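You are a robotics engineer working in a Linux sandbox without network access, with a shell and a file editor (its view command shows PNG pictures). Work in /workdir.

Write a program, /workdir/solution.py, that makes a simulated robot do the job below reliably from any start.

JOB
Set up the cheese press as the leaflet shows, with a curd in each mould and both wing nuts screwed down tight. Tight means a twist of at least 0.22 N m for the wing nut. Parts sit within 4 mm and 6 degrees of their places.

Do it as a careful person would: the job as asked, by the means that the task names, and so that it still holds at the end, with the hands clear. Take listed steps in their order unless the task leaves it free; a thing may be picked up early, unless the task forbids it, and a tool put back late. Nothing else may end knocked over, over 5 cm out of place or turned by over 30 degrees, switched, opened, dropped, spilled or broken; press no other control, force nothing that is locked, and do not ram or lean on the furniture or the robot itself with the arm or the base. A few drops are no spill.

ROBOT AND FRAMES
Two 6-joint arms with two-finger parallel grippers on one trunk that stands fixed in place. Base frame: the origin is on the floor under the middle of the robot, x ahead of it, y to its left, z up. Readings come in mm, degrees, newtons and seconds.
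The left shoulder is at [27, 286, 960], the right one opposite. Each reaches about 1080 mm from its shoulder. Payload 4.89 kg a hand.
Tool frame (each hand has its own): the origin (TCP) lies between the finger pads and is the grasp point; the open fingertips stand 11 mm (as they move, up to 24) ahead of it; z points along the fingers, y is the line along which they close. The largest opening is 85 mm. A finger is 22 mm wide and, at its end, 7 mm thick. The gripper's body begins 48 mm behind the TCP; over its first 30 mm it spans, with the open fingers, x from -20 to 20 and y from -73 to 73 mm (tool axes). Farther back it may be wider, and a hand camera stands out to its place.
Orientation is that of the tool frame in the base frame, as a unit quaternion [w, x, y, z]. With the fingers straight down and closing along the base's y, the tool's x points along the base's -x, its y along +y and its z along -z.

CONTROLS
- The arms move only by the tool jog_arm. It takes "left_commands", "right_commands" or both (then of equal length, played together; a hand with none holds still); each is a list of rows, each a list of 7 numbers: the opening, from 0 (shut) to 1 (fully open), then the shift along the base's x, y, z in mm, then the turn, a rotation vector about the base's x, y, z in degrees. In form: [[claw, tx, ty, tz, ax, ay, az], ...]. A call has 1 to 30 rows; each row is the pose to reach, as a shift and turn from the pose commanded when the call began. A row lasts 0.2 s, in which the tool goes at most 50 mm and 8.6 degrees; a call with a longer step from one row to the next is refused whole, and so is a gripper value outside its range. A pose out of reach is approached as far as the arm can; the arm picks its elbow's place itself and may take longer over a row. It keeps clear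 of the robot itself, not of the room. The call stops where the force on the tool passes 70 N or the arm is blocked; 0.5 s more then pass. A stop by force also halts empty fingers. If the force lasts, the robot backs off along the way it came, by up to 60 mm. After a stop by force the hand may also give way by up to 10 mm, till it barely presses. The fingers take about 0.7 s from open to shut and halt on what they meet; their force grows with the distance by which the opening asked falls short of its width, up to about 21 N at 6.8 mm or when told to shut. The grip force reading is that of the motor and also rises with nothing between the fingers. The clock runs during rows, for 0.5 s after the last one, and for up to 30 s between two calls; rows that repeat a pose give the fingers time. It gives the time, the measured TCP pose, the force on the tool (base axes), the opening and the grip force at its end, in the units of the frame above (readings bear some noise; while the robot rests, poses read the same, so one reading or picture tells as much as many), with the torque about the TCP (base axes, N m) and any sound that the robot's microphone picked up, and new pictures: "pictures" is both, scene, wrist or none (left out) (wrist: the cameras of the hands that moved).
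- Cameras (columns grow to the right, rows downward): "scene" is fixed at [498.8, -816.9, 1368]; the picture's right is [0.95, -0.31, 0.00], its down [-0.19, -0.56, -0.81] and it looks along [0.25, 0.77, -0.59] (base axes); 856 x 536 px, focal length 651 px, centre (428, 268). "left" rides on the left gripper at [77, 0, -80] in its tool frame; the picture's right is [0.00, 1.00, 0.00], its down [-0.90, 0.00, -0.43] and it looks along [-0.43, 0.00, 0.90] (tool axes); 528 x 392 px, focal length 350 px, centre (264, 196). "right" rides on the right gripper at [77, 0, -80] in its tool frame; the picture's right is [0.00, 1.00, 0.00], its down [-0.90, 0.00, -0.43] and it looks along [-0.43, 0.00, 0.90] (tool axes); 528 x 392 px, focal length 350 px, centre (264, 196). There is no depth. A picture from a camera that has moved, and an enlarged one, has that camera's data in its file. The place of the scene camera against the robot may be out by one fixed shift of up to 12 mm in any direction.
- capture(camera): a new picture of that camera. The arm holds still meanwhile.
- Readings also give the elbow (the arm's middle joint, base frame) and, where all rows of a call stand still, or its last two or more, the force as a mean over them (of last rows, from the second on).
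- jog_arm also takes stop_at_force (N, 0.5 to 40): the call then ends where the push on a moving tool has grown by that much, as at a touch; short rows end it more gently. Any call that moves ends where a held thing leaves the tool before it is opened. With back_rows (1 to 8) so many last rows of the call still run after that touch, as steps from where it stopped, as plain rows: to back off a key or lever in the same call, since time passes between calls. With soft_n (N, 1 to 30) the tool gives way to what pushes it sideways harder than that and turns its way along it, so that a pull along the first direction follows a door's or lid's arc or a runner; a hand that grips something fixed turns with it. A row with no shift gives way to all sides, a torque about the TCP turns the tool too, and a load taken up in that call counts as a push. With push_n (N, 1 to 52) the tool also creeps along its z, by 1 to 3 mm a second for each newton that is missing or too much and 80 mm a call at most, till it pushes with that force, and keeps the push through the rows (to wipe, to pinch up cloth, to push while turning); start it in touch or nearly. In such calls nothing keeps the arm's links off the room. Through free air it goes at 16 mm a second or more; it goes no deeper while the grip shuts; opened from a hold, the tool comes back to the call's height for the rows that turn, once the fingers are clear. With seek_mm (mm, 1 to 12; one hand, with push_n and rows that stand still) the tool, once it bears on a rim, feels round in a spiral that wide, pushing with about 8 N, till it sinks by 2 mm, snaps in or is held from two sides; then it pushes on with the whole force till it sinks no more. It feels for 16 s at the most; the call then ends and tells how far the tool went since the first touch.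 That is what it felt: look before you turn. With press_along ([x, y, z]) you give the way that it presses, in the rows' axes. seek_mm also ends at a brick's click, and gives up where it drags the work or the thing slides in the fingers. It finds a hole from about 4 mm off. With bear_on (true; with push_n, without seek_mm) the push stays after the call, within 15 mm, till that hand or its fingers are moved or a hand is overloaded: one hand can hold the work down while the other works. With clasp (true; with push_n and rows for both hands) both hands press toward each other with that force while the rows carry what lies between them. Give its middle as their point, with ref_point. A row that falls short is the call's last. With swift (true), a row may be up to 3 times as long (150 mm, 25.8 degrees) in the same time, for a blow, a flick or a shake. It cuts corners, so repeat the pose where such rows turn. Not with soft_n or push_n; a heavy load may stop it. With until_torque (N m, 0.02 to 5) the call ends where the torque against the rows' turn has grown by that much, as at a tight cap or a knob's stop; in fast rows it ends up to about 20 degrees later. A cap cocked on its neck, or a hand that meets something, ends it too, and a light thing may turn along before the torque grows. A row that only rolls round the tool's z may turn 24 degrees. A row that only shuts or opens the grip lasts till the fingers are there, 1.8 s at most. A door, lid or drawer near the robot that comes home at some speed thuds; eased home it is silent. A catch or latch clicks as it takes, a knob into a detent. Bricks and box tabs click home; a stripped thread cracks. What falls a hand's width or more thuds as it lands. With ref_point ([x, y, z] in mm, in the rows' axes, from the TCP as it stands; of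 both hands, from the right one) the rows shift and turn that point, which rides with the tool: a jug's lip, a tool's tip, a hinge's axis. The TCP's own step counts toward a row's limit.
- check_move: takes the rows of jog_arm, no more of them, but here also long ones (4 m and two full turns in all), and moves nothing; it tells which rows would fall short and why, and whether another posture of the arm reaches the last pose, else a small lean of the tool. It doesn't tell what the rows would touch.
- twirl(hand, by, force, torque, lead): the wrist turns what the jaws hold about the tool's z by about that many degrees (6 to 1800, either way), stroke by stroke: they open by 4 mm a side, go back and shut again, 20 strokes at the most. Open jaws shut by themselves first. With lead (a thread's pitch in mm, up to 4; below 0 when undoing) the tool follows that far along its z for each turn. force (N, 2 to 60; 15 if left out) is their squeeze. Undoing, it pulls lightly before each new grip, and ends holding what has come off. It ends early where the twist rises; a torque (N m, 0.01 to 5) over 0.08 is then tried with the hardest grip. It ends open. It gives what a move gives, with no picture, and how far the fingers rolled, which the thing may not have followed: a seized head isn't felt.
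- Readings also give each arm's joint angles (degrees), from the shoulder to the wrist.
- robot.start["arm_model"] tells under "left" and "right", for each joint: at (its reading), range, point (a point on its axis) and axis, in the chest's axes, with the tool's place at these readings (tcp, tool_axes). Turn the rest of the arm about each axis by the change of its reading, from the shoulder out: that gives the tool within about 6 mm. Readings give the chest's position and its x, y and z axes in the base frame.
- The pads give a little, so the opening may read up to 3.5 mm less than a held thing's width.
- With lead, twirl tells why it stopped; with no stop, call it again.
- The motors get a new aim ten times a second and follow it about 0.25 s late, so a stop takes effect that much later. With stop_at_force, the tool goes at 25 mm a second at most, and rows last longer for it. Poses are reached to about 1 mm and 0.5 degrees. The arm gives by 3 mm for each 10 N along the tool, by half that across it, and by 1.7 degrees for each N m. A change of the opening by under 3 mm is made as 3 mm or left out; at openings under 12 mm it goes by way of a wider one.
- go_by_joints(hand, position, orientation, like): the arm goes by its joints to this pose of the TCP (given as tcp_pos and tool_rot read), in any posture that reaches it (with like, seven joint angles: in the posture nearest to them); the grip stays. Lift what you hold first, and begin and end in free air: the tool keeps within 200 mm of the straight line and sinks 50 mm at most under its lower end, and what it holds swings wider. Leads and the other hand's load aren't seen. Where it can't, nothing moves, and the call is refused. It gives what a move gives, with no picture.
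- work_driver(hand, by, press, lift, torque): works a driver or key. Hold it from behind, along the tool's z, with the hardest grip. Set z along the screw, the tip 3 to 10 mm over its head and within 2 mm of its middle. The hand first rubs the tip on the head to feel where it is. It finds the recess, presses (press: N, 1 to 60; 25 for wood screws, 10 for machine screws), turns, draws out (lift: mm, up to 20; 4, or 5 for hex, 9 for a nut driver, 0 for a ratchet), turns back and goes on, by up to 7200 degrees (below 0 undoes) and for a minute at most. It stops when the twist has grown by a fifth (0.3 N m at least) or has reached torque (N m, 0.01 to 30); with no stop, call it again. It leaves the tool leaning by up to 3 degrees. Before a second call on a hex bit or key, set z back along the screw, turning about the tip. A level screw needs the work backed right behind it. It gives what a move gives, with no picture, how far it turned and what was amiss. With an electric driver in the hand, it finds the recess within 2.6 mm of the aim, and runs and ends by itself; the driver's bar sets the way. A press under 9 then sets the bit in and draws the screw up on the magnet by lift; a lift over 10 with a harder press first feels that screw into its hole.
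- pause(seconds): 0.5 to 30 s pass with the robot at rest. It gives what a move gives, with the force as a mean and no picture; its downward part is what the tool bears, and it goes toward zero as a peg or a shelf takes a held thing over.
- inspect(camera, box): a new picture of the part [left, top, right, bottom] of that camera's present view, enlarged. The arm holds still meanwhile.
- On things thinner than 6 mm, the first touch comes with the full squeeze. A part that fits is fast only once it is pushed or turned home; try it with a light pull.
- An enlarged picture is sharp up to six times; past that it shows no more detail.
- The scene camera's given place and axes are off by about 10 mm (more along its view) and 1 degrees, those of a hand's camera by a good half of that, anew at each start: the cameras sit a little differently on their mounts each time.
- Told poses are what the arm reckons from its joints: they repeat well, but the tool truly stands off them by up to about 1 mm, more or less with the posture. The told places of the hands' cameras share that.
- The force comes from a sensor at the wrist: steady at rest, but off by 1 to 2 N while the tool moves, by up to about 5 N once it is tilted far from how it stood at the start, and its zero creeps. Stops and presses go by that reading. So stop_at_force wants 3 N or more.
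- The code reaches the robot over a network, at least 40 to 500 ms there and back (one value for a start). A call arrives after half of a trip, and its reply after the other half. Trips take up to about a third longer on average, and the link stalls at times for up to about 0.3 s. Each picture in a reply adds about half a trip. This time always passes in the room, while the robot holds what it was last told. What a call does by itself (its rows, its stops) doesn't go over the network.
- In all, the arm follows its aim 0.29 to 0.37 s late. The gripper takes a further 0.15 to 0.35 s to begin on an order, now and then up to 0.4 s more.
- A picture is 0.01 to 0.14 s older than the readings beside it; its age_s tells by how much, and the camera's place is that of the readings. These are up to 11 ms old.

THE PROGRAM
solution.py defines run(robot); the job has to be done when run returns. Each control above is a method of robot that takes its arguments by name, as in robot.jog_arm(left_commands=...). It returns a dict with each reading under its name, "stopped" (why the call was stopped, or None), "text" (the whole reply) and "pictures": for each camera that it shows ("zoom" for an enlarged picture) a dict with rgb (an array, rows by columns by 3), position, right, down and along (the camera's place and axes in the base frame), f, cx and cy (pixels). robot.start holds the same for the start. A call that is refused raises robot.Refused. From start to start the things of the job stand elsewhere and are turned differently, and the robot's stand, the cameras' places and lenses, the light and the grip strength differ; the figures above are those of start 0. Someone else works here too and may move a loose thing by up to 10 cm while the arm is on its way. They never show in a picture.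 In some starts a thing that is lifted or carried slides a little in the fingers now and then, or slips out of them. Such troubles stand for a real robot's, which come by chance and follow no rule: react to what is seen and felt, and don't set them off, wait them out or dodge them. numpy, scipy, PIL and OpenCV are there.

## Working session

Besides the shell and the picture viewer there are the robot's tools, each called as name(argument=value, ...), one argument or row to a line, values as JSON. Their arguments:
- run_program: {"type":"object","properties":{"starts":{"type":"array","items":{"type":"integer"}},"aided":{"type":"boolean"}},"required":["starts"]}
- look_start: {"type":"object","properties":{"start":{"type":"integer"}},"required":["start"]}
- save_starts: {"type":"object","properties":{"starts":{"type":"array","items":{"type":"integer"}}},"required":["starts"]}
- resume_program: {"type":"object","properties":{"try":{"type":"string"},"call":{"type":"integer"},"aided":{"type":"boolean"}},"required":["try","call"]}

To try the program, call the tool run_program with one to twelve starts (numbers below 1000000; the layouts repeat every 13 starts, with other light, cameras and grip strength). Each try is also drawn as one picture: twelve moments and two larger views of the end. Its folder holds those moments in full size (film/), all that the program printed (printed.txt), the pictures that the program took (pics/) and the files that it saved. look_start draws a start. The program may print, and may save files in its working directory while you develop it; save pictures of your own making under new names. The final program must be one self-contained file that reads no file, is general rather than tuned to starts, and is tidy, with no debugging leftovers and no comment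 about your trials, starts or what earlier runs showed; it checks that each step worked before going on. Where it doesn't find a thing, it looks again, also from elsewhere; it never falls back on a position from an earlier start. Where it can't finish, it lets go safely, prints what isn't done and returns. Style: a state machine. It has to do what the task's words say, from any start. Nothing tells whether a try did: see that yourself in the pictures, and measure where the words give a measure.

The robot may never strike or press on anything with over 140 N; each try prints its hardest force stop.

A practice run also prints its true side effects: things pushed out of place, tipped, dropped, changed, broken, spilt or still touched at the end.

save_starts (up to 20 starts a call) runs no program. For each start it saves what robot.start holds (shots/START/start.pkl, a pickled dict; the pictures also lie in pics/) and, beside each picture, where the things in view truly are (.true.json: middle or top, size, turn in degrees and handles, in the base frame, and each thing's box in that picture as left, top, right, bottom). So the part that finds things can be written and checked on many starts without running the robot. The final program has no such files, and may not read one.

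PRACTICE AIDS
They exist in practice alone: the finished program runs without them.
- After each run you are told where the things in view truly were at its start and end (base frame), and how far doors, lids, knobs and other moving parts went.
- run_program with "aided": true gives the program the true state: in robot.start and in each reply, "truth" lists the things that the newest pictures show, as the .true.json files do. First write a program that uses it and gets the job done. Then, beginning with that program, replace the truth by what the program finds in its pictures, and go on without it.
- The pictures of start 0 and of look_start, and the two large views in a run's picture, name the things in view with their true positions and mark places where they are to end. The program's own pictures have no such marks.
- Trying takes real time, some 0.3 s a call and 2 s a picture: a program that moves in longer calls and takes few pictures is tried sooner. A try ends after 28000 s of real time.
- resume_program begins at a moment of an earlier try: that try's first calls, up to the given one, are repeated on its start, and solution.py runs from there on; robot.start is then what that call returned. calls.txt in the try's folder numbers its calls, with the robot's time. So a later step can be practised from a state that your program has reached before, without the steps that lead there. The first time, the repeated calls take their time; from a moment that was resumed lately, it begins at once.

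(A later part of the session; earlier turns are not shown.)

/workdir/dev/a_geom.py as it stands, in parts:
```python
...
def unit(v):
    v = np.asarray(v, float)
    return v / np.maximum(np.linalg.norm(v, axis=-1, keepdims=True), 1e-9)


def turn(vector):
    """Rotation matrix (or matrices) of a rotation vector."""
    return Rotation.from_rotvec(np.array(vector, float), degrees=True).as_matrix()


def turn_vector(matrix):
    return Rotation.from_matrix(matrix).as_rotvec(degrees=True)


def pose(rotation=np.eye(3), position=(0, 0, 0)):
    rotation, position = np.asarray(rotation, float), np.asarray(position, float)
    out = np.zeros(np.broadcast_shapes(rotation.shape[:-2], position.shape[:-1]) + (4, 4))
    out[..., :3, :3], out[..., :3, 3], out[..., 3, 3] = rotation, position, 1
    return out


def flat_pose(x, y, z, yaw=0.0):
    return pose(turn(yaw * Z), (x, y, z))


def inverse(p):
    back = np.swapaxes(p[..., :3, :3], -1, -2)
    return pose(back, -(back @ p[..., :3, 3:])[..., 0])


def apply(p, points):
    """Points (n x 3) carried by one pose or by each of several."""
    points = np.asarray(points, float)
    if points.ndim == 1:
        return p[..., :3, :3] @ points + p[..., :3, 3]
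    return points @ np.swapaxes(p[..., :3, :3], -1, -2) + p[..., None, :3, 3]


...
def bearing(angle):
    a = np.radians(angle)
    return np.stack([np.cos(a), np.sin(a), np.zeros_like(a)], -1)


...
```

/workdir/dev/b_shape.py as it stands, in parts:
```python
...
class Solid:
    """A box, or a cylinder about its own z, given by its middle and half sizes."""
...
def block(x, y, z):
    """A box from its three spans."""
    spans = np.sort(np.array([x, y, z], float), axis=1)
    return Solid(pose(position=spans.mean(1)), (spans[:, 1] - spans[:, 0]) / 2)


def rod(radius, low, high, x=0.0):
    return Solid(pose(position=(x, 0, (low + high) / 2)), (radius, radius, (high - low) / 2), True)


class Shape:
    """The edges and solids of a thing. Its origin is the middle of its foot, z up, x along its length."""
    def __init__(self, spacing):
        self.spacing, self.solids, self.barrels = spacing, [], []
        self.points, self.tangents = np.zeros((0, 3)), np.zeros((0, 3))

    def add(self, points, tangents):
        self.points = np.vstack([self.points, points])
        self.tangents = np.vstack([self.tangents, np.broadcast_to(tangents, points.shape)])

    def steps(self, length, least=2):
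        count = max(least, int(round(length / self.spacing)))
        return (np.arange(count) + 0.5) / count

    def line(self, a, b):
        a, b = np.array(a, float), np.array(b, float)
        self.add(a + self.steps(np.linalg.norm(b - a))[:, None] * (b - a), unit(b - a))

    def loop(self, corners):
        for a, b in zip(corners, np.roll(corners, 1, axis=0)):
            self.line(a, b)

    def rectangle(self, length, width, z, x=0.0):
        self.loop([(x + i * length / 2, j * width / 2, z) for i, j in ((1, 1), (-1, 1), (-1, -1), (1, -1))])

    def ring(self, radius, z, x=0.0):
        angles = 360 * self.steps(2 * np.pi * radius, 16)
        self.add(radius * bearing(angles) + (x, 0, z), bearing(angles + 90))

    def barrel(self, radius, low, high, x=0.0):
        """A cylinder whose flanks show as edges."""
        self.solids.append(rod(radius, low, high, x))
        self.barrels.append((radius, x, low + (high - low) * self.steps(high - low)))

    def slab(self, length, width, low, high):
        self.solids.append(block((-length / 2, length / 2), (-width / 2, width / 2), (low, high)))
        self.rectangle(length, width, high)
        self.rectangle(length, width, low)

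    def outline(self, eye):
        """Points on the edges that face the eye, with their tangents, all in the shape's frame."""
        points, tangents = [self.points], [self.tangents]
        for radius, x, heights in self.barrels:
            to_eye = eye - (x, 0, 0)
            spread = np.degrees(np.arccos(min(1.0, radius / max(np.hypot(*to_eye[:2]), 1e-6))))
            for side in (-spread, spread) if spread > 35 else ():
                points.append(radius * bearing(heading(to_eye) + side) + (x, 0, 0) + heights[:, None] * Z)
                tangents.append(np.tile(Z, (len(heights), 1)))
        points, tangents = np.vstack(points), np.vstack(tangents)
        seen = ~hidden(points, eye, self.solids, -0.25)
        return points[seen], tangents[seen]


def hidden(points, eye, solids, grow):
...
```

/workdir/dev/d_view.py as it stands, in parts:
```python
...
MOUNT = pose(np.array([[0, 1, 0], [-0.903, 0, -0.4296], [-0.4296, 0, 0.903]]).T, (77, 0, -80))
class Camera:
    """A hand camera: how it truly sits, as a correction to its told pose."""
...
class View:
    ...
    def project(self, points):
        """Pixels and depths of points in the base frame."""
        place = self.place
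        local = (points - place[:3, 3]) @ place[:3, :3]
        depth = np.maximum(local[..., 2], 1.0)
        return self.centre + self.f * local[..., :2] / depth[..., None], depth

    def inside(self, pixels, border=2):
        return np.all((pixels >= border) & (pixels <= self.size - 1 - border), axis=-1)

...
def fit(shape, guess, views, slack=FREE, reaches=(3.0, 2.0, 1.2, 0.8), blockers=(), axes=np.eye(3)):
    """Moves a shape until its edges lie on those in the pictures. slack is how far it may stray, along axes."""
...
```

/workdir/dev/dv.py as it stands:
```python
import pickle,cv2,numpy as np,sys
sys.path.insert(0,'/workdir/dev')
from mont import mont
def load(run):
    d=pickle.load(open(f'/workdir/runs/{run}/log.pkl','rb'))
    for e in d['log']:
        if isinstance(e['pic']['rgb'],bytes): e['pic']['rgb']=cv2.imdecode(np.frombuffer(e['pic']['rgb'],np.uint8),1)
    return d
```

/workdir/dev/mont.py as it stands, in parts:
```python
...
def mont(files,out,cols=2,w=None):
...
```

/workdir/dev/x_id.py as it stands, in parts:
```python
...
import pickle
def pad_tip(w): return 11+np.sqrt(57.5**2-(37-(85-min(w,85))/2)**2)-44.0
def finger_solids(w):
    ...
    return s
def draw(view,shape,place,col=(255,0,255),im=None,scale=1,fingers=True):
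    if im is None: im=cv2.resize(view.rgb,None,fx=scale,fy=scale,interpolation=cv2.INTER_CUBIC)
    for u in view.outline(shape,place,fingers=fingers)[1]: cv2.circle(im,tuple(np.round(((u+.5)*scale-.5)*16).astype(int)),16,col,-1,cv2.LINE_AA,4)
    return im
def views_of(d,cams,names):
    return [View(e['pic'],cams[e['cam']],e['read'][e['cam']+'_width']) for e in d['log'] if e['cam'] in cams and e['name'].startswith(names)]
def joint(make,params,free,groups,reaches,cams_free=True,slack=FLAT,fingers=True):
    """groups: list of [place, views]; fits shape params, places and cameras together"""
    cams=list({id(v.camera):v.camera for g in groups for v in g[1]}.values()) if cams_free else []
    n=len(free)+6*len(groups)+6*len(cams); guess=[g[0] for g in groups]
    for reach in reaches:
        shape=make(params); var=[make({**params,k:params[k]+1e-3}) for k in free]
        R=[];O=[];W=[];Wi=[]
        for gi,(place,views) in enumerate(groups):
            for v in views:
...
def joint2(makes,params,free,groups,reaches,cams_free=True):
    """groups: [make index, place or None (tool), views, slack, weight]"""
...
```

View /tmp/m.png

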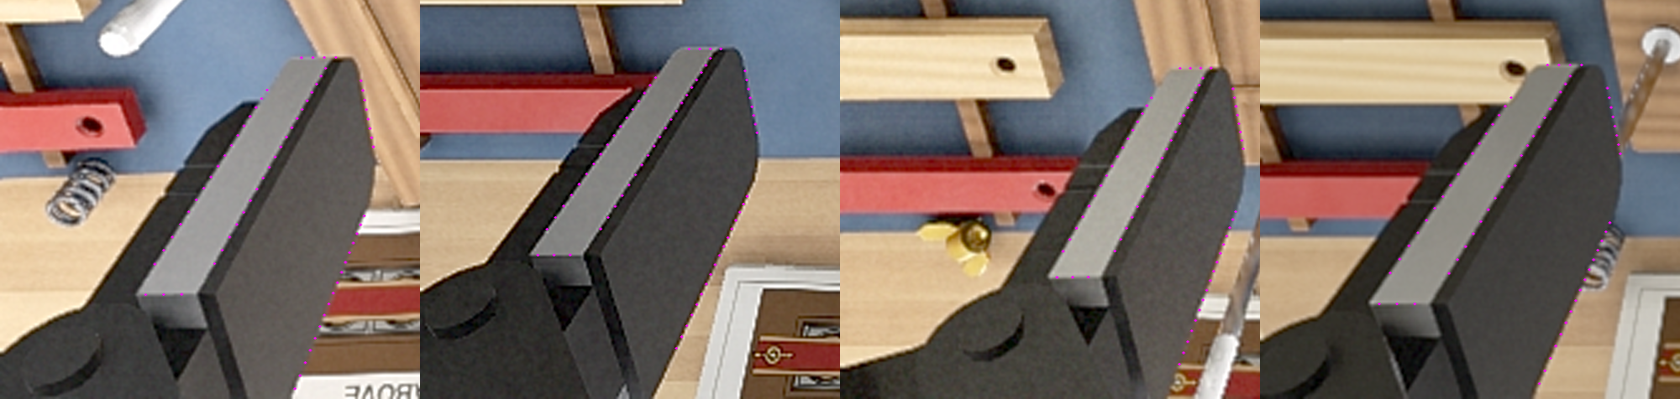

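```bash
cd /workdir/dev; cat > t2.py <<'EOF'
exec(''.join(open('/workdir/dev/'+f).read() for f in('a_geom.py','b_shape.py','d_view.py','x_id.py')))
np.set_printoptions(precision=2,suppress=True,linewidth=160)
cal=pickle.load(open('cal2.pkl','rb'))
def getv(run,s,names):
    d=load(run); cams={h:Camera() for h in('left','right')}
    for h in cams: cams[h].fix=cal[s][h]
    return d,views_of(d,cams,names)
d,vs=getv('007_start8',8,('',))
E=[e for e in d['log'] if e['cam']!='scene']
M=[]
for v,e in zip(vs,E):
    q=e['read'][e['cam']+'_tool_rot'];T=pose(Rotation.from_quat(q[1:]+q[:1]).as_matrix(),e['read'][e['cam']+'_tcp_pos'])
    m=inverse(T)@v.told; M.append(np.r_[m[:3,3],turn_vector(MOUNT[:3,:3].T@m[:3,:3])])
print('mount',np.mean(M,0),np.std(M,0))
def nut(p):
    s=Shape(1.2)
    s.barrel(p['r'],0,p['h1']); s.ring(p['r'],0); s.ring(p['r'],p['h1']); s.ring(p['r2'],p['h']); s.solids.append(rod(p['r2'],0,p['h']))
    s.ring(p['ri'],p['h']); s.ring(p['rb'],0)
    for k in(-1,1):
        for y in(-p['t'],p['t']):
            pts=[(k*p['x%d'%i],y,p['z%d'%i]) for i in range(6)]
            for a,b in zip(pts,pts[1:]): s.line(a,b)
        s.solids.append(Solid(pose(turn([0,k*32,0]),(k*14.3,0,14.2)),(4.2,p['t'],8.5)))
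    return s
P=dict(r=9.5,h1=11,h=12,r2=8.5,ri=4,rb=5,t=2,x0=9.5,z0=3,x1=16,z1=6.5,x2=21,z2=16.5,x3=19.5,z3=24,x4=14,z4=24,x5=8,z5=12.5)
nv=[v for v,e in zip(vs,E) if e['name']=='nut']
G=[]
for c,yaw,V in (((670,-272,751.5),-82,nv[:3]),((684,-348,751.5),-31,nv[3:])):
    best=None
    for sg in(-90,90):
        T=pose(turn([0,0,yaw])@turn([sg,0,0]),c)@pose(position=(0,0,-12))
        f=fit(nut(P),T,V,slack=(1,1,.5,3,3,2))
        print(sg,f.support,f.count)
        if best is None or f.support>best.support: best=f
    G.append([0,best.place,V,(1,1,1,3,3,3),1])
print(joint2([nut],P,[k for k in P if k not in('x0','x5')],G,[2.5,2,2,1.5,1,1,.7,.5,.5],False));print({k:round(float(v),1) for k,v in P.items()})
for g in G: print(g[1][:3])
ims=[draw(v,nut(P),g[1]) for g in G for v in g[2]]
def pan(p):
    s=Shape(3); s.solids.append(block((-63,63),(-29.5,29.5),(0,2)))
    s.rectangle(p['L'],p['W'],p['h'])
    for k in(-1,1):
        s.rectangle(p['a'],p['b'],p['h'],k*p['x']); s.rectangle(p['a2'],p['b2'],p['h2'],k*p['x']);s.rectangle(p['a2'],p['b2'],p['h3'],k*p['x'])
        s.solids+=[block((-63,63),(k*27,k*29.5),(0,14)),block((k*60,k*63),(-29.5,29.5),(0,14))]
    s.solids.append(block((-3,3),(-29,29),(0,14)))
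    return s
P=dict(L=126,W=59,h=16,a=59,b=57,x=31.5,a2=54,b2=53,h2=13.5,h3=2)
V=[v for v,e in zip(vs,E) if e['name']=='pan']
G=[[0,flat_pose(900,202,742,-90),V,(1,1,.3,.01,.01,1),1]]
print(joint2([pan],P,list(P),G,[2,1.5,1,1,.7,.7],False));print({k:round(float(v),1) for k,v in P.items()})
ims+=[draw(v,pan(P),G[0][1]) for v in V]
mont(ims,'/tmp/m.png',4,w=480)
EOF
time python3 t2.py
```

```text
mount [ 76.96   0.14 -79.84   0.02  -0.01   0.02] [0.18 0.27 0.22 0.07 0.07 0.06]
-90 0.23408030144169875 705
90 0.720740629896424 712
-90 0.166095276794693 514
90 0.7316775645887932 516
[0.08 0.08]
{'r': 8.8, 'h1': 11.1, 'h': 12.1, 'r2': 7.5, 'ri': 4.8, 'rb': 8.7, 't': -0.0, 'x0': 9.5, 'z0': 3.2, 'x1': 15.9, 'z1': 6.0, 'x2': 20.9, 'z2': 16.0, 'x3': 19.9, 'z3': 23.8, 'x4': 13.0, 'z4': 23.7, 'x5': 8.0, 'z5': 13.8}
[[   0.15    0.01   -0.99  681.57]
 [  -0.99    0.     -0.15 -270.05]
 [  -0.      1.      0.01  752.97]]
[[   0.85    0.02   -0.52  690.17]
 [  -0.52    0.01   -0.85 -337.62]
 [  -0.02    1.      0.02  751.95]]
[0.1]
{'L': 128.4, 'W': 58.8, 'h': 16.1, 'a': 58.7, 'b': 58.9, 'x': 31.4, 'a2': 55.5, 'b2': 53.6, 'h2': 13.5, 'h3': 3.8}
real	0m2.545s
user	0m3.345s
sys	0m0.143s
```

View /tmp/m.png

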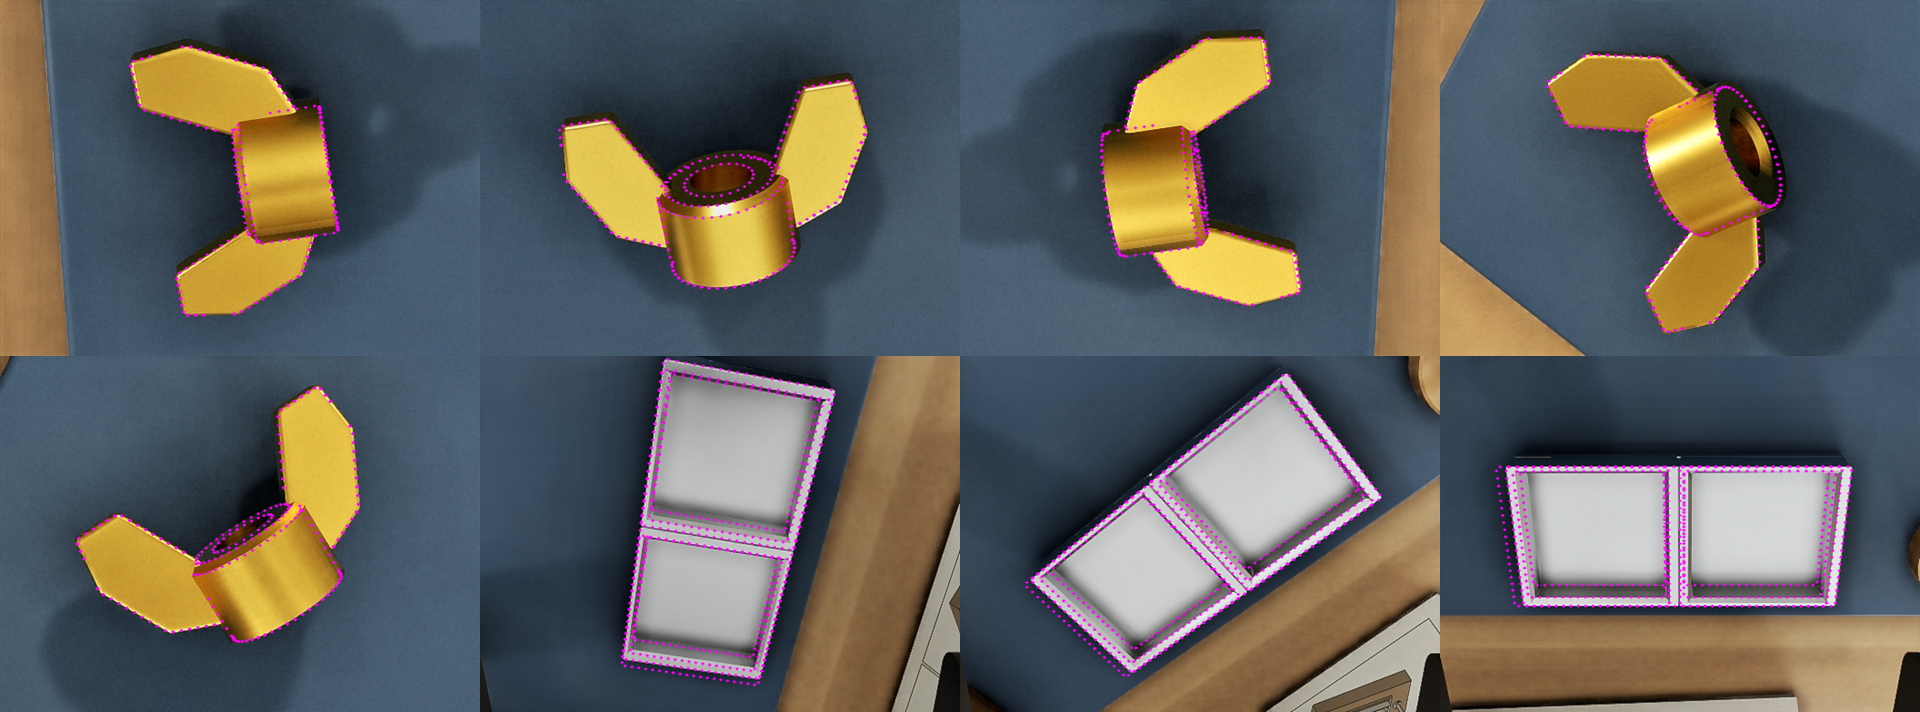

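```bash
cd /workdir/dev; cat > t3.py <<'EOF'
exec(open('t2.py').read().split("d,vs=getv")[0])
def mould(p):
    s=Shape(2.5); s.barrel(p['r'],0,p['h']); s.ring(p['r'],0); s.ring(p['r'],p['h']); s.ring(p['ri'],p['hi']); s.solids[0]=rod(p['r'],0,55); return s
def curd(p):
    s=Shape(2.5); s.barrel(p['r'],p['c0'],p['c1']); s.ring(p['r'],p['c0']); s.ring(p['r'],p['c1']); s.ring(p['r2'],p['h']); s.ring(p['r2'],0); s.solids.append(rod(p['r2'],0,p['h'])); return s
def foll(p):
    s=Shape(2); s.barrel(p['r'],p['c0'],p['d']); s.ring(p['r'],p['c0']); s.ring(p['r'],p['d']); s.barrel(p['k'],p['d'],p['k1']); s.ring(p['k'],p['k1']); s.ring(p['k2'],p['h']);s.ring(p['k'],p['d2']); return s
def spring(p):
    s=Shape(1.5); s.barrel(p['r'],p['c0'],p['c1']); s.ring(p['r1'],p['c0']); s.ring(p['r1'],p['c1']); s.ring(p['ri'],p['c1']+.3); return s
def bar(p):
    s=Shape(3); s.slab(p['L'],p['W'],0,p['h'])
    for k in(-1,1): s.ring(p['r'],p['hr'],k*p['x']); s.ring(p['r2'],p['h'],k*p['x'])
    s.solids=[block((-108,108),(-p['W']/2,p['W']/2),(0,p['hr']))]
    return s
todo=[('cheese mould',mould,dict(r=25.5,h=58,ri=22.5,hi=56),29),('fresh curd',curd,dict(r=21,c0=3,c1=45,r2=18,h=48),24),('press follower',foll,dict(r=21.5,c0=1,d=12,d2=13,k=10,k1=37,k2=9,h=38),19),('press spring',spring,dict(r=9.7,r1=9.7,c0=1.5,c1=28.5,ri=7),15),('wooden press bar',bar,dict(L=216,W=36,h=14,r=5,hr=12,r2=7,x=90),7),('red top bar',bar,dict(L=216,W=26,h=12,r=5,hr=10,r2=7,x=90),6)]
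D={s:getv('006_start%d'%s,s,('z ',)) for s in (0,5,6,8,9,11,12)}
ims=[]
for name,mk,P,hz in todo:
    G=[]
    for s,(d,vs) in D.items():
        E=[e for e in d['log'] if e['name'].startswith('z ')]
        for t in d['truth']:
            if t['name']!=name or t['tilt']>3: continue
            V=[v for v,e in zip(vs,E) if e['name']=='z '+name and np.linalg.norm(v.project(np.array(t['centre']))[0]-v.size/2)<90]
            if len(V)==2: G.append([0,flat_pose(*t['centre'][:2],t['foot_top_z'][0],t['yaw']),V,(1,1,.3,.01,.01,1),1])
    joint2([mk],P,[],G,[2,1.5],False)
    r=joint2([mk],P,list(P),G,[1.5,1,1,.7,.7,.5],False);print(name,r,{k:round(float(v),1) for k,v in P.items()})
    ims.append(draw(G[1][2][0],mk(P),G[1][1]))
mont(ims,'/tmp/m.png',3,w=480)
EOF
time python3 t3.py
```

```text
cheese mould [0.03 0.09 0.13 0.04 0.11 0.1  0.06] {'r': 25.6, 'h': 57.1, 'ri': 22.2, 'hi': 57.2}
fresh curd [0.11 0.07 0.13 0.08 0.1  0.1  0.12] {'r': 20.9, 'c0': 3.9, 'c1': 44.9, 'r2': 18.3, 'h': 49.6}
press follower [0.08 0.12 0.1  0.08 0.07 0.11 0.06] {'r': 21.6, 'c0': 1.5, 'd': 12.9, 'd2': 11.9, 'k': 10.1, 'k1': 38.5, 'k2': 10.2, 'h': 38.5}
press spring [0.11 0.11 0.13 0.11 0.12 0.13 0.12] {'r': 9.6, 'r1': 9.4, 'c0': 2.5, 'c1': 29.0, 'ri': 7.3}
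wooden press bar [0.07 0.1  0.14 0.18 0.15 0.16 0.12] {'L': 216.1, 'W': 36.4, 'h': 14.2, 'r': 4.6, 'hr': 11.9, 'r2': 6.8, 'x': 89.9}
red top bar [0.09 0.11 0.12 0.09 0.13 0.09 0.11] {'L': 216.0, 'W': 26.4, 'h': 12.1, 'r': 4.7, 'hr': 9.8, 'r2': 6.7, 'x': 90.0}
real	0m5.729s
user	0m8.903s
sys	0m0.750s
```

View /tmp/m.png

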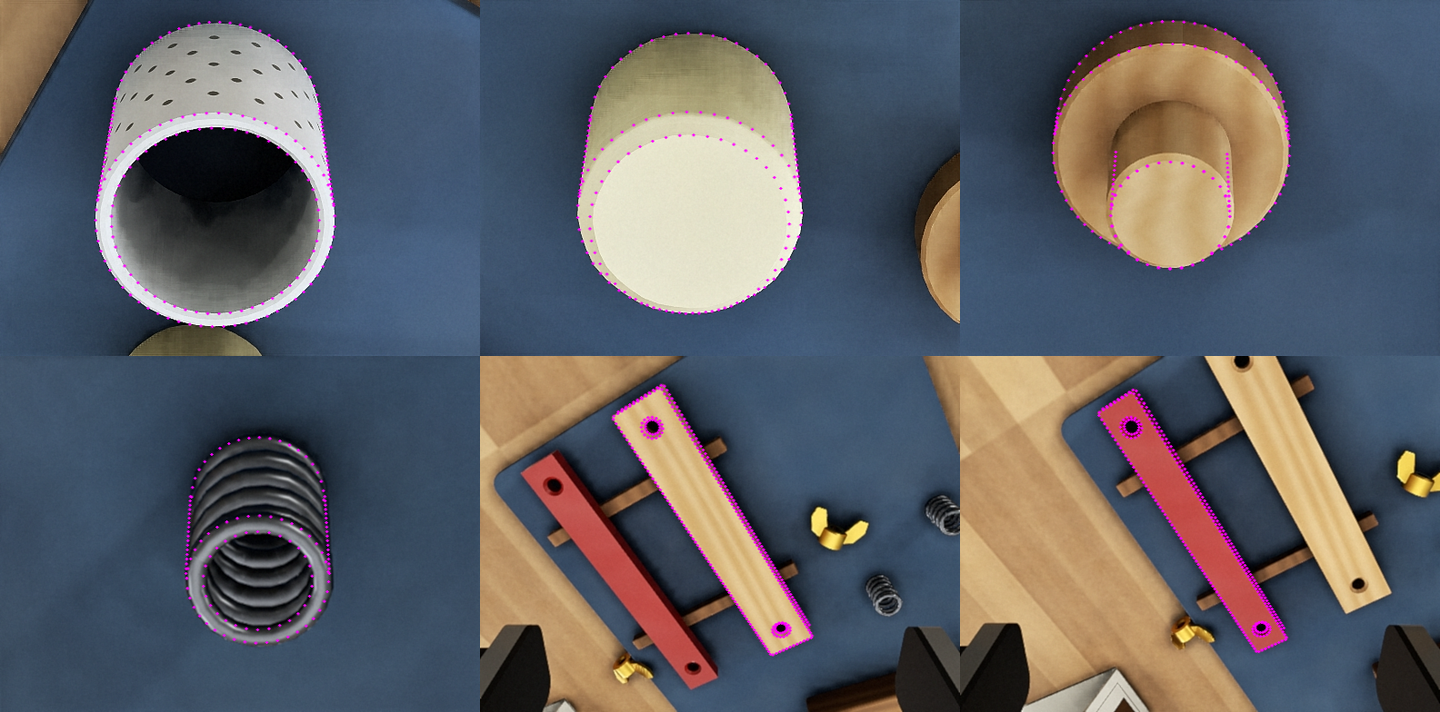

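```bash
cd /workdir/dev; python3 - <<'EOF'
s=open('b_shape.py').read()
s=s.replace('''        self.points, self.tangents = np.zeros((0, 3)), np.zeros((0, 3))

    def add(self, points, tangents):
        self.points = np.vstack([self.points, points])
        self.tangents = np.vstack([self.tangents, np.broadcast_to(tangents, points.shape)])
''','''        self.points, self.tangents, self.facing, self.skin, self.skin_facing = np.zeros((5, 0, 3))

    def add(self, points, tangents, facing=(0, 0, 0)):
        """Edge points. With facing, they count only when seen from that side."""
        self.points = np.vstack([self.points, points])
        self.tangents = np.vstack([self.tangents, np.broadcast_to(tangents, points.shape)])
        self.facing = np.vstack([self.facing, np.broadcast_to(facing, points.shape)])

    def paint(self, points, facing):
        """Points on the surface where the thing's colour is looked for."""
        points = np.array(points, float)
        self.skin = np.vstack([self.skin, points])
        self.skin_facing = np.vstack([self.skin_facing, np.broadcast_to(facing, points.shape)])

    def paint_barrel(self, radius, heights):
        out = bearing(np.arange(0.0, 360, 20))
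        for z in heights:
            self.paint(radius * out + z * Z, out)

    def paint_disc(self, radius, z, facing, count=8):
        self.paint(radius * bearing(np.arange(count) * 360 / count) + z * Z, facing)

    def paint_grid(self, xs, ys, z, facing):
        self.paint([(x, y, z) for x in xs for y in ys], facing)
''')
s=s.replace('''    def line(self, a, b):
        a, b = np.array(a, float), np.array(b, float)
        self.add(a + self.steps(np.linalg.norm(b - a))[:, None] * (b - a), unit(b - a))
''','''    def line(self, a, b, facing=(0, 0, 0)):
        a, b = np.array(a, float), np.array(b, float)
        self.add(a + self.steps(np.linalg.norm(b - a))[:, None] * (b - a), unit(b - a), facing)
''')
s=s.replace('''    def ring(self, radius, z, x=0.0):
        angles = 360 * self.steps(2 * np.pi * radius, 16)
        self.add(radius * bearing(angles) + (x, 0, z), bearing(angles + 90))
''','''    def ring(self, radius, z, x=0.0, facing=(0, 0, 0)):
        angles = 360 * self.steps(2 * np.pi * radius, 16)
        self.add(radius * bearing(angles) + (x, 0, z), bearing(angles + 90), facing)
''')
s=s.replace('''        points, tangents = [self.points], [self.tangents]
''','''        front = np.sum(self.facing * (eye - self.points), axis=1) >= 0
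        points, tangents = [self.points[front]], [self.tangents[front]]
''')
s+='''

# ---------------------------------------------------------------- the things of the job

POST_X, POST_TOP, BASE_TOP = 90.0, 194.0, 30.0
POCKET_X, PAN_FLOOR = 31.5, 3.0
BOARD_THICKNESS = 12.0


def base_shape():
    s = Shape(6)
    s.slab(229.5, 129.5, 2, 26.8)
    s.rectangle(143.4, 75.4, 33.1)
    s.rectangle(131.4, 64.3, 33.1)
    for x in (-POST_X, POST_X):
        s.ring(9.15, 31.4, x)
        s.ring(3.05, POST_TOP, x)
        s.barrel(3.7, 34, 146, x)
        s.barrel(4.1, 146, POST_TOP - 1, x)
    s.paint_grid(np.linspace(-105, 105, 8), (-55, -45, 45, 55), BASE_TOP, Z)
    return s


def board_shape():
    s = Shape(12)
    s.solids.append(block((-370, 370), (-150, 150), (0, BOARD_THICKNESS)))
    for k in (-1, 1):
        s.line((-355, k * 150, 11), (355, k * 150, 11))
        s.line((k * 370, -135, 11), (k * 370, 135, 11))
    return s


def leaflet_shape():
    s = Shape(12)
    s.loop([(-210, -96, 2), (210, -96, 2), (210, 27, 264), (-210, 27, 264)])
    s.solids.append(Solid(pose(turn(-25 * X), (0, -31, 132)), (210, 3, 147)))
    s.paint([(x, -96 + 0.47 * z, z) for x in np.linspace(-204, 204, 12) for z in (6, 40, 90, 140)], -Y + 0.47 * Z)
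    return s


def pan_shape():
    s = Shape(4)
    s.rectangle(126, 59, 16)
    s.solids += [block((-63, 63), (-29.5, 29.5), (0, PAN_FLOOR)), block((-3.5, 3.5), (-29.5, 29.5), (0, 13.5))]
    for k in (-1, 1):
        s.rectangle(55, 53.5, 13.5, k * POCKET_X)
        s.solids += [block((-63, 63), (k * 27, k * 29.5), (0, 13.5)), block((k * 59.5, k * 63), (-29.5, 29.5), (0, 13.5))]
    s.paint_grid((-50, -32, -14, 14, 32, 50), (-16, 0, 16), 8, Z)
    return s


def mould_shape():
    s = Shape(3)
    s.barrel(25.5, 0, 57)
    s.ring(25.5, 0)
    s.ring(25.5, 57.4)
    s.ring(22.2, 57.2, facing=Z)
    s.ring(22.2, 0, facing=-Z)
    s.paint_barrel(25, (12, 24, 36, 48))
    s.paint_disc(24, 57.5, Z, 16)
    return s


def curd_shape():
    s = Shape(3)
    s.barrel(21, 3, 45)
    s.solids.append(rod(18, 0, 48))
    for z, outer in ((3, 0), (45, 48)):
        s.ring(21, z)
        s.ring(18, outer)
    s.paint_barrel(20, (10, 24, 38))
    s.paint_disc(12, 48, Z)
    s.paint_disc(12, 0, -Z)
    return s


def follower_shape():
    s = Shape(2.5)
    s.barrel(21.5, 1, 12.2)
    s.barrel(11, 12.2, 37.2)
    s.ring(21.5, 1)
    s.ring(21.5, 12.2)
    s.ring(11, 37.2)
    s.paint_disc(17, 13, Z, 12)
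    s.paint_disc(7, 38, Z, 6)
    s.paint_disc(14, 0, -Z)
    s.paint_barrel(10.5, (27,))
    return s


def spring_shape():
    s = Shape(2)
    s.barrel(9.6, 1.5, 28.5)
    s.ring(9.6, 1.5)
    s.ring(9.6, 28.5)
    s.ring(6.9, 28.7, facing=Z)
    s.ring(6.9, 1.3, facing=-Z)
    s.paint_barrel(8.5, (5, 12, 18, 25))
    s.paint_disc(8, 29, Z)
    return s


def bar_shape(width, thickness):
    s = Shape(4)
    s.slab(216, width, 0, thickness)
    s.solids = [block((-108, 108), (-width / 2, width / 2), (0, thickness - 2))]
    for x in (-POST_X, POST_X):
        s.ring(4.7, thickness - 2, x)
    s.paint_grid(np.linspace(-75, 75, 9), (-width / 4, width / 4), thickness, Z)
    s.paint_grid((-102, 102), (-width / 4, width / 4), thickness, Z)
    return s


def nut_shape():
    s = Shape(1.6)
    s.barrel(9.3, 0, 11)
    s.ring(9.4, 0)
    s.ring(9.2, 11.1)
    s.ring(4.2, 12, facing=Z)
    s.ring(5.2, 0, facing=-Z)
    wing = [(9.5, 3.2), (15.9, 6.0), (20.9, 16.0), (19.9, 23.8), (13.0, 23.8), (7.5, 13.0)]
    for k in (-1, 1):
        s.solids.append(Solid(pose(turn(k * 25 * Y), (k * 14.5, 0, 14.4)), (4.0, 1.7, 8.5)))
        for side in (-1, 1):
            corners = [(k * x, side * 1.7, z) for x, z in wing]
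            for a, b in zip(corners, corners[1:]):
                s.line(a, b, side * Y + 0.12 * Z)
            s.paint([(k * x, side * 1.7, z) for x, z in ((13, 8), (12, 13), (17, 14), (15, 18), (17, 21))], side * Y)
    s.paint_barrel(8.5, (6,))
    return s


def pad_shape():
    """The crisp edges of the open fingers, in the tool frame."""
    s = Shape(1.5)
    for k in (-1, 1):
        s.line((11.2, k * 44.05, -24), (11.2, k * 44.05, 6))
        s.line((11.2, k * 49.2, -24), (11.2, k * 49.2, 2))
        s.line((11.2, k * 44.6, -26.5), (11.2, k * 48.8, -26.5))
        s.line((10.1, k * 43.6, 9), (10.1, k * 48.8, 9))
        s.line((6, k * 42.6, 10.95), (-6, k * 42.6, 10.95))
        s.line((-10.65, k * 42.6, 5), (-10.65, k * 42.6, -20))
    return s


def pad_tip(opening):
    """How far the fingertips stand ahead of the TCP."""
    return np.sqrt(57.5 ** 2 - (37 - (85 - min(opening, 85)) / 2) ** 2) - 33.0


def finger_solids(opening):
    """What of the gripper can hide things from its own camera, in the tool frame."""
    tip, gap = pad_tip(opening), opening / 2
    solids = [block((-20, 20), (-70, 70), (-105, -50))]
    for k in (-1, 1):
        solids += [block((-11, 11), (k * gap, k * (gap + 7.5)), (tip - 38, tip)),
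                   block((-8, 8), (k * gap, k * (gap + 13)), (tip - 38, tip - 7)),
                   block((-16, 16), (k * gap, k * (gap + 30)), (tip - 64, tip - 39))]
    return solids
'''
open('b_shape.py','w').write(s)
x=open('x_id.py').read()
i=x.index('def pad_tip');j=x.index('def draw');k=x.index('def joint(')
open('x_id_old.py','w').write(x)
open('x_id.py','w').write(x[:i]+x[j:k]+"np.set_printoptions(precision=2,suppress=True,linewidth=170)\n")
EOF
cat > t4.py <<'EOF'
exec(''.join(open('/workdir/dev/'+f).read() for f in('a_geom.py','b_shape.py','d_view.py','x_id.py')))
cal=pickle.load(open('cal2.pkl','rb'))
S={'cheese mould':mould_shape(),'fresh curd':curd_shape(),'press follower':follower_shape(),'press spring':spring_shape(),'wooden press bar':bar_shape(36,14),'red top bar':bar_shape(26,12),'whey pan':pan_shape(),'cheese press base':base_shape(),'wing nut':nut_shape()}
data={}
for s in cal:
    d=load('006_start%d'%s); cams={h:Camera() for h in('left','right')}
    for h in cams: cams[h].fix=cal[s][h]
    vs=views_of(d,cams,('survey',))
    for h in cams:
        V=[v for v in vs if v.camera is cams[h]]
        px=np.concatenate([v.rgb[:250].reshape(-1,3)[::7] for v in V]).astype(float)
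        blue=np.median(px[(px[:,2]>1.25*px[:,0])&(px[:,2]>50)],0); wood=np.median(px[(px[:,0]>1.5*px[:,2])&(px[:,0]>150)],0)
        print(s,h,blue,wood,[int(np.median(v.rgb[...,2][v.rgb[...,2]>1.3*v.rgb[...,0]])) for v in V])
        gain=np.sqrt(np.array([64,88,120.])/blue*np.array([205,160,100.])/wood); gain/=gain.mean()
        data.setdefault('blue',[]).append(px[(px[:,2]>1.15*px[:,0])][::200]*gain)
        for v in V:
            u=v.project(np.array([[x,y,730] for x in (820,860,900,940) for y in(470,500,-480,-500)]))[0]; u=u[v.inside(u)&(u[:,1]<250)].round().astype(int)
            data.setdefault('table',[]).append(v.rgb[u[:,1],u[:,0]]*gain)
        for t in d['truth']:
            if t['name'] not in S or (t['tilt']>3 and 'nut' not in t['name']): continue
            T=flat_pose(*t['centre'][:2],t['foot_top_z'][0],t['yaw'])
            if 'nut' in t['name']: T=pose(turn([0,0,t['yaw']])@turn([90,0,0]),t['centre'])@pose(position=(0,0,-12))
            sh=S[t['name']]
            for v in V:
                p=apply(T,sh.skin); ok=np.sum((sh.skin_facing@T[:3,:3].T)*unit(v.eye-p),1)>.25
                u=v.project(p)[0]; ok&=v.inside(u)&~hidden(p,v.eye,v.gripper,2); u=u[ok].round().astype(int)
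                data.setdefault(t['name'],[]).append(cv2.GaussianBlur(v.rgb,(0,0),.8)[u[:,1],u[:,0]]*gain)
im=np.full((700,1400,3),255,np.uint8)
cols=[(0,0,255),(120,120,120),(0,160,0),(255,0,0),(0,200,200),(255,0,255),(255,160,0),(0,0,0),(120,0,160),(130,80,0),(0,255,0)]
for i,(k,v) in enumerate(data.items()):
    v=np.concatenate(v)+8; v=v[np.random.permutation(len(v))[:700]]; a=np.log(v[:,0]/v[:,1]); b=np.log(v[:,1]/v[:,2]); g=v.mean(1)
    print(k,len(v),np.percentile(a,[5,50,95]),np.percentile(b,[5,50,95]),np.percentile(g,[5,50,95]))
    for x,y,z in zip(a,b,g): cv2.circle(im,(int(250+x*400),int(530-y*350)),1,cols[i],-1); cv2.circle(im,(int(800+z*2.2),int(530-y*350)),1,cols[i],-1)
    cv2.putText(im,k,(5,15+i*15),0,.45,cols[i])
mont([im],'/tmp/m.png',1)
EOF
python3 t4.py
```

```text
0 left [ 76.  99. 127.] [229. 191. 138.] [127, 132, 126, 127, 132, 121]
0 right [ 69.  92. 121.] [193. 160. 114.] [135, 129, 125, 117, 119, 110]
5 left [ 65.  87. 114.] [196. 159. 112.] [110, 117, 120, 112, 108, 121]
5 right [ 60.  80. 102.] [184. 146.  99.] [102, 97, 97, 99, 107, 104]
6 left [ 73.  93. 117.] [200. 166. 116.] [119, 122, 119, 119, 113, 104]
6 right [ 75.  97. 121.] [195. 157. 105.] [116, 109, 120, 122, 123, 123]
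7 left [57. 75. 94.] [187. 153. 104.] [100, 102, 93, 95, 90, 88]
7 right [57. 76. 96.] [187.  149.5 100. ] [98, 92, 89, 93, 102, 96]
8 left [58. 77. 96.] [185. 154. 104.] [99, 99, 89, 86, 103, 75]
8 right [ 67.  87. 105.] [205. 162. 105.] [106, 104, 104, 104, 102, 100]
9 left [ 66.  85. 108.] [198. 158. 109.] [107, 88, 116, 102, 115, 97]
9 right [54. 74. 98.] [177. 143.  98.] [93, 101, 95, 103, 100, 92]
10 left [ 70.  94. 120.] [202. 169. 116.] [128, 136, 125, 125, 109, 114]
10 right [ 64.  82. 103.] [193. 153. 103.] [106, 93, 97, 105, 114, 102]
11 left [ 68.  90. 119.] [207. 168. 119.] [120, 120, 132, 107, 112, 116]
11 right [59. 75. 98.] [178. 137.  93.] [100, 79, 90, 100, 107, 93]
12 left [61. 79. 97.] [191. 151.  99.] [101, 94, 101, 86, 92, 89]
12 right [54. 72. 89.] [180. 142.  91.] [83, 82, 82, 79, 98, 82]
blue 700 [-0.29 -0.24 -0.19] [-0.25 -0.21 -0.17] [ 45.95  91.16 118.87]
table 169 [0.11 0.18 0.24] [0.25 0.34 0.39] [136.97 168.28 226.46]
cheese press base 700 [0.28 0.33 0.37] [0.37 0.42 0.49] [ 88.73 114.66 147.25]
whey pan 700 [-0.02 -0.01  0.01] [-0.02  0.01  0.04] [161.64 216.66 262.33]
cheese mould 700 [-0.02  0.    0.03] [-0.01  0.04  0.11] [108.01 208.54 259.07]
fresh curd 700 [0.   0.05 0.11] [0.09 0.29 0.42] [ 80.82 179.95 257.15]
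press follower 700 [0.11 0.24 0.36] [0.26 0.41 0.57] [ 85.69 154.46 224.52]
press spring 700 [-0.06 -0.01  0.11] [-0.08 -0.02  0.08] [ 34.67  72.7  134.06]
wooden press bar 700 [0.1  0.13 0.17] [0.25 0.32 0.4 ] [165.31 192.9  223.03]
red top bar 700 [0.79 0.95 1.13] [0.05 0.09 0.14] [ 92.79 113.51 136.49]
wing nut 700 [0.06 0.18 0.34] [0.44 0.86 1.18] [ 75.77 153.61 206.76]
```

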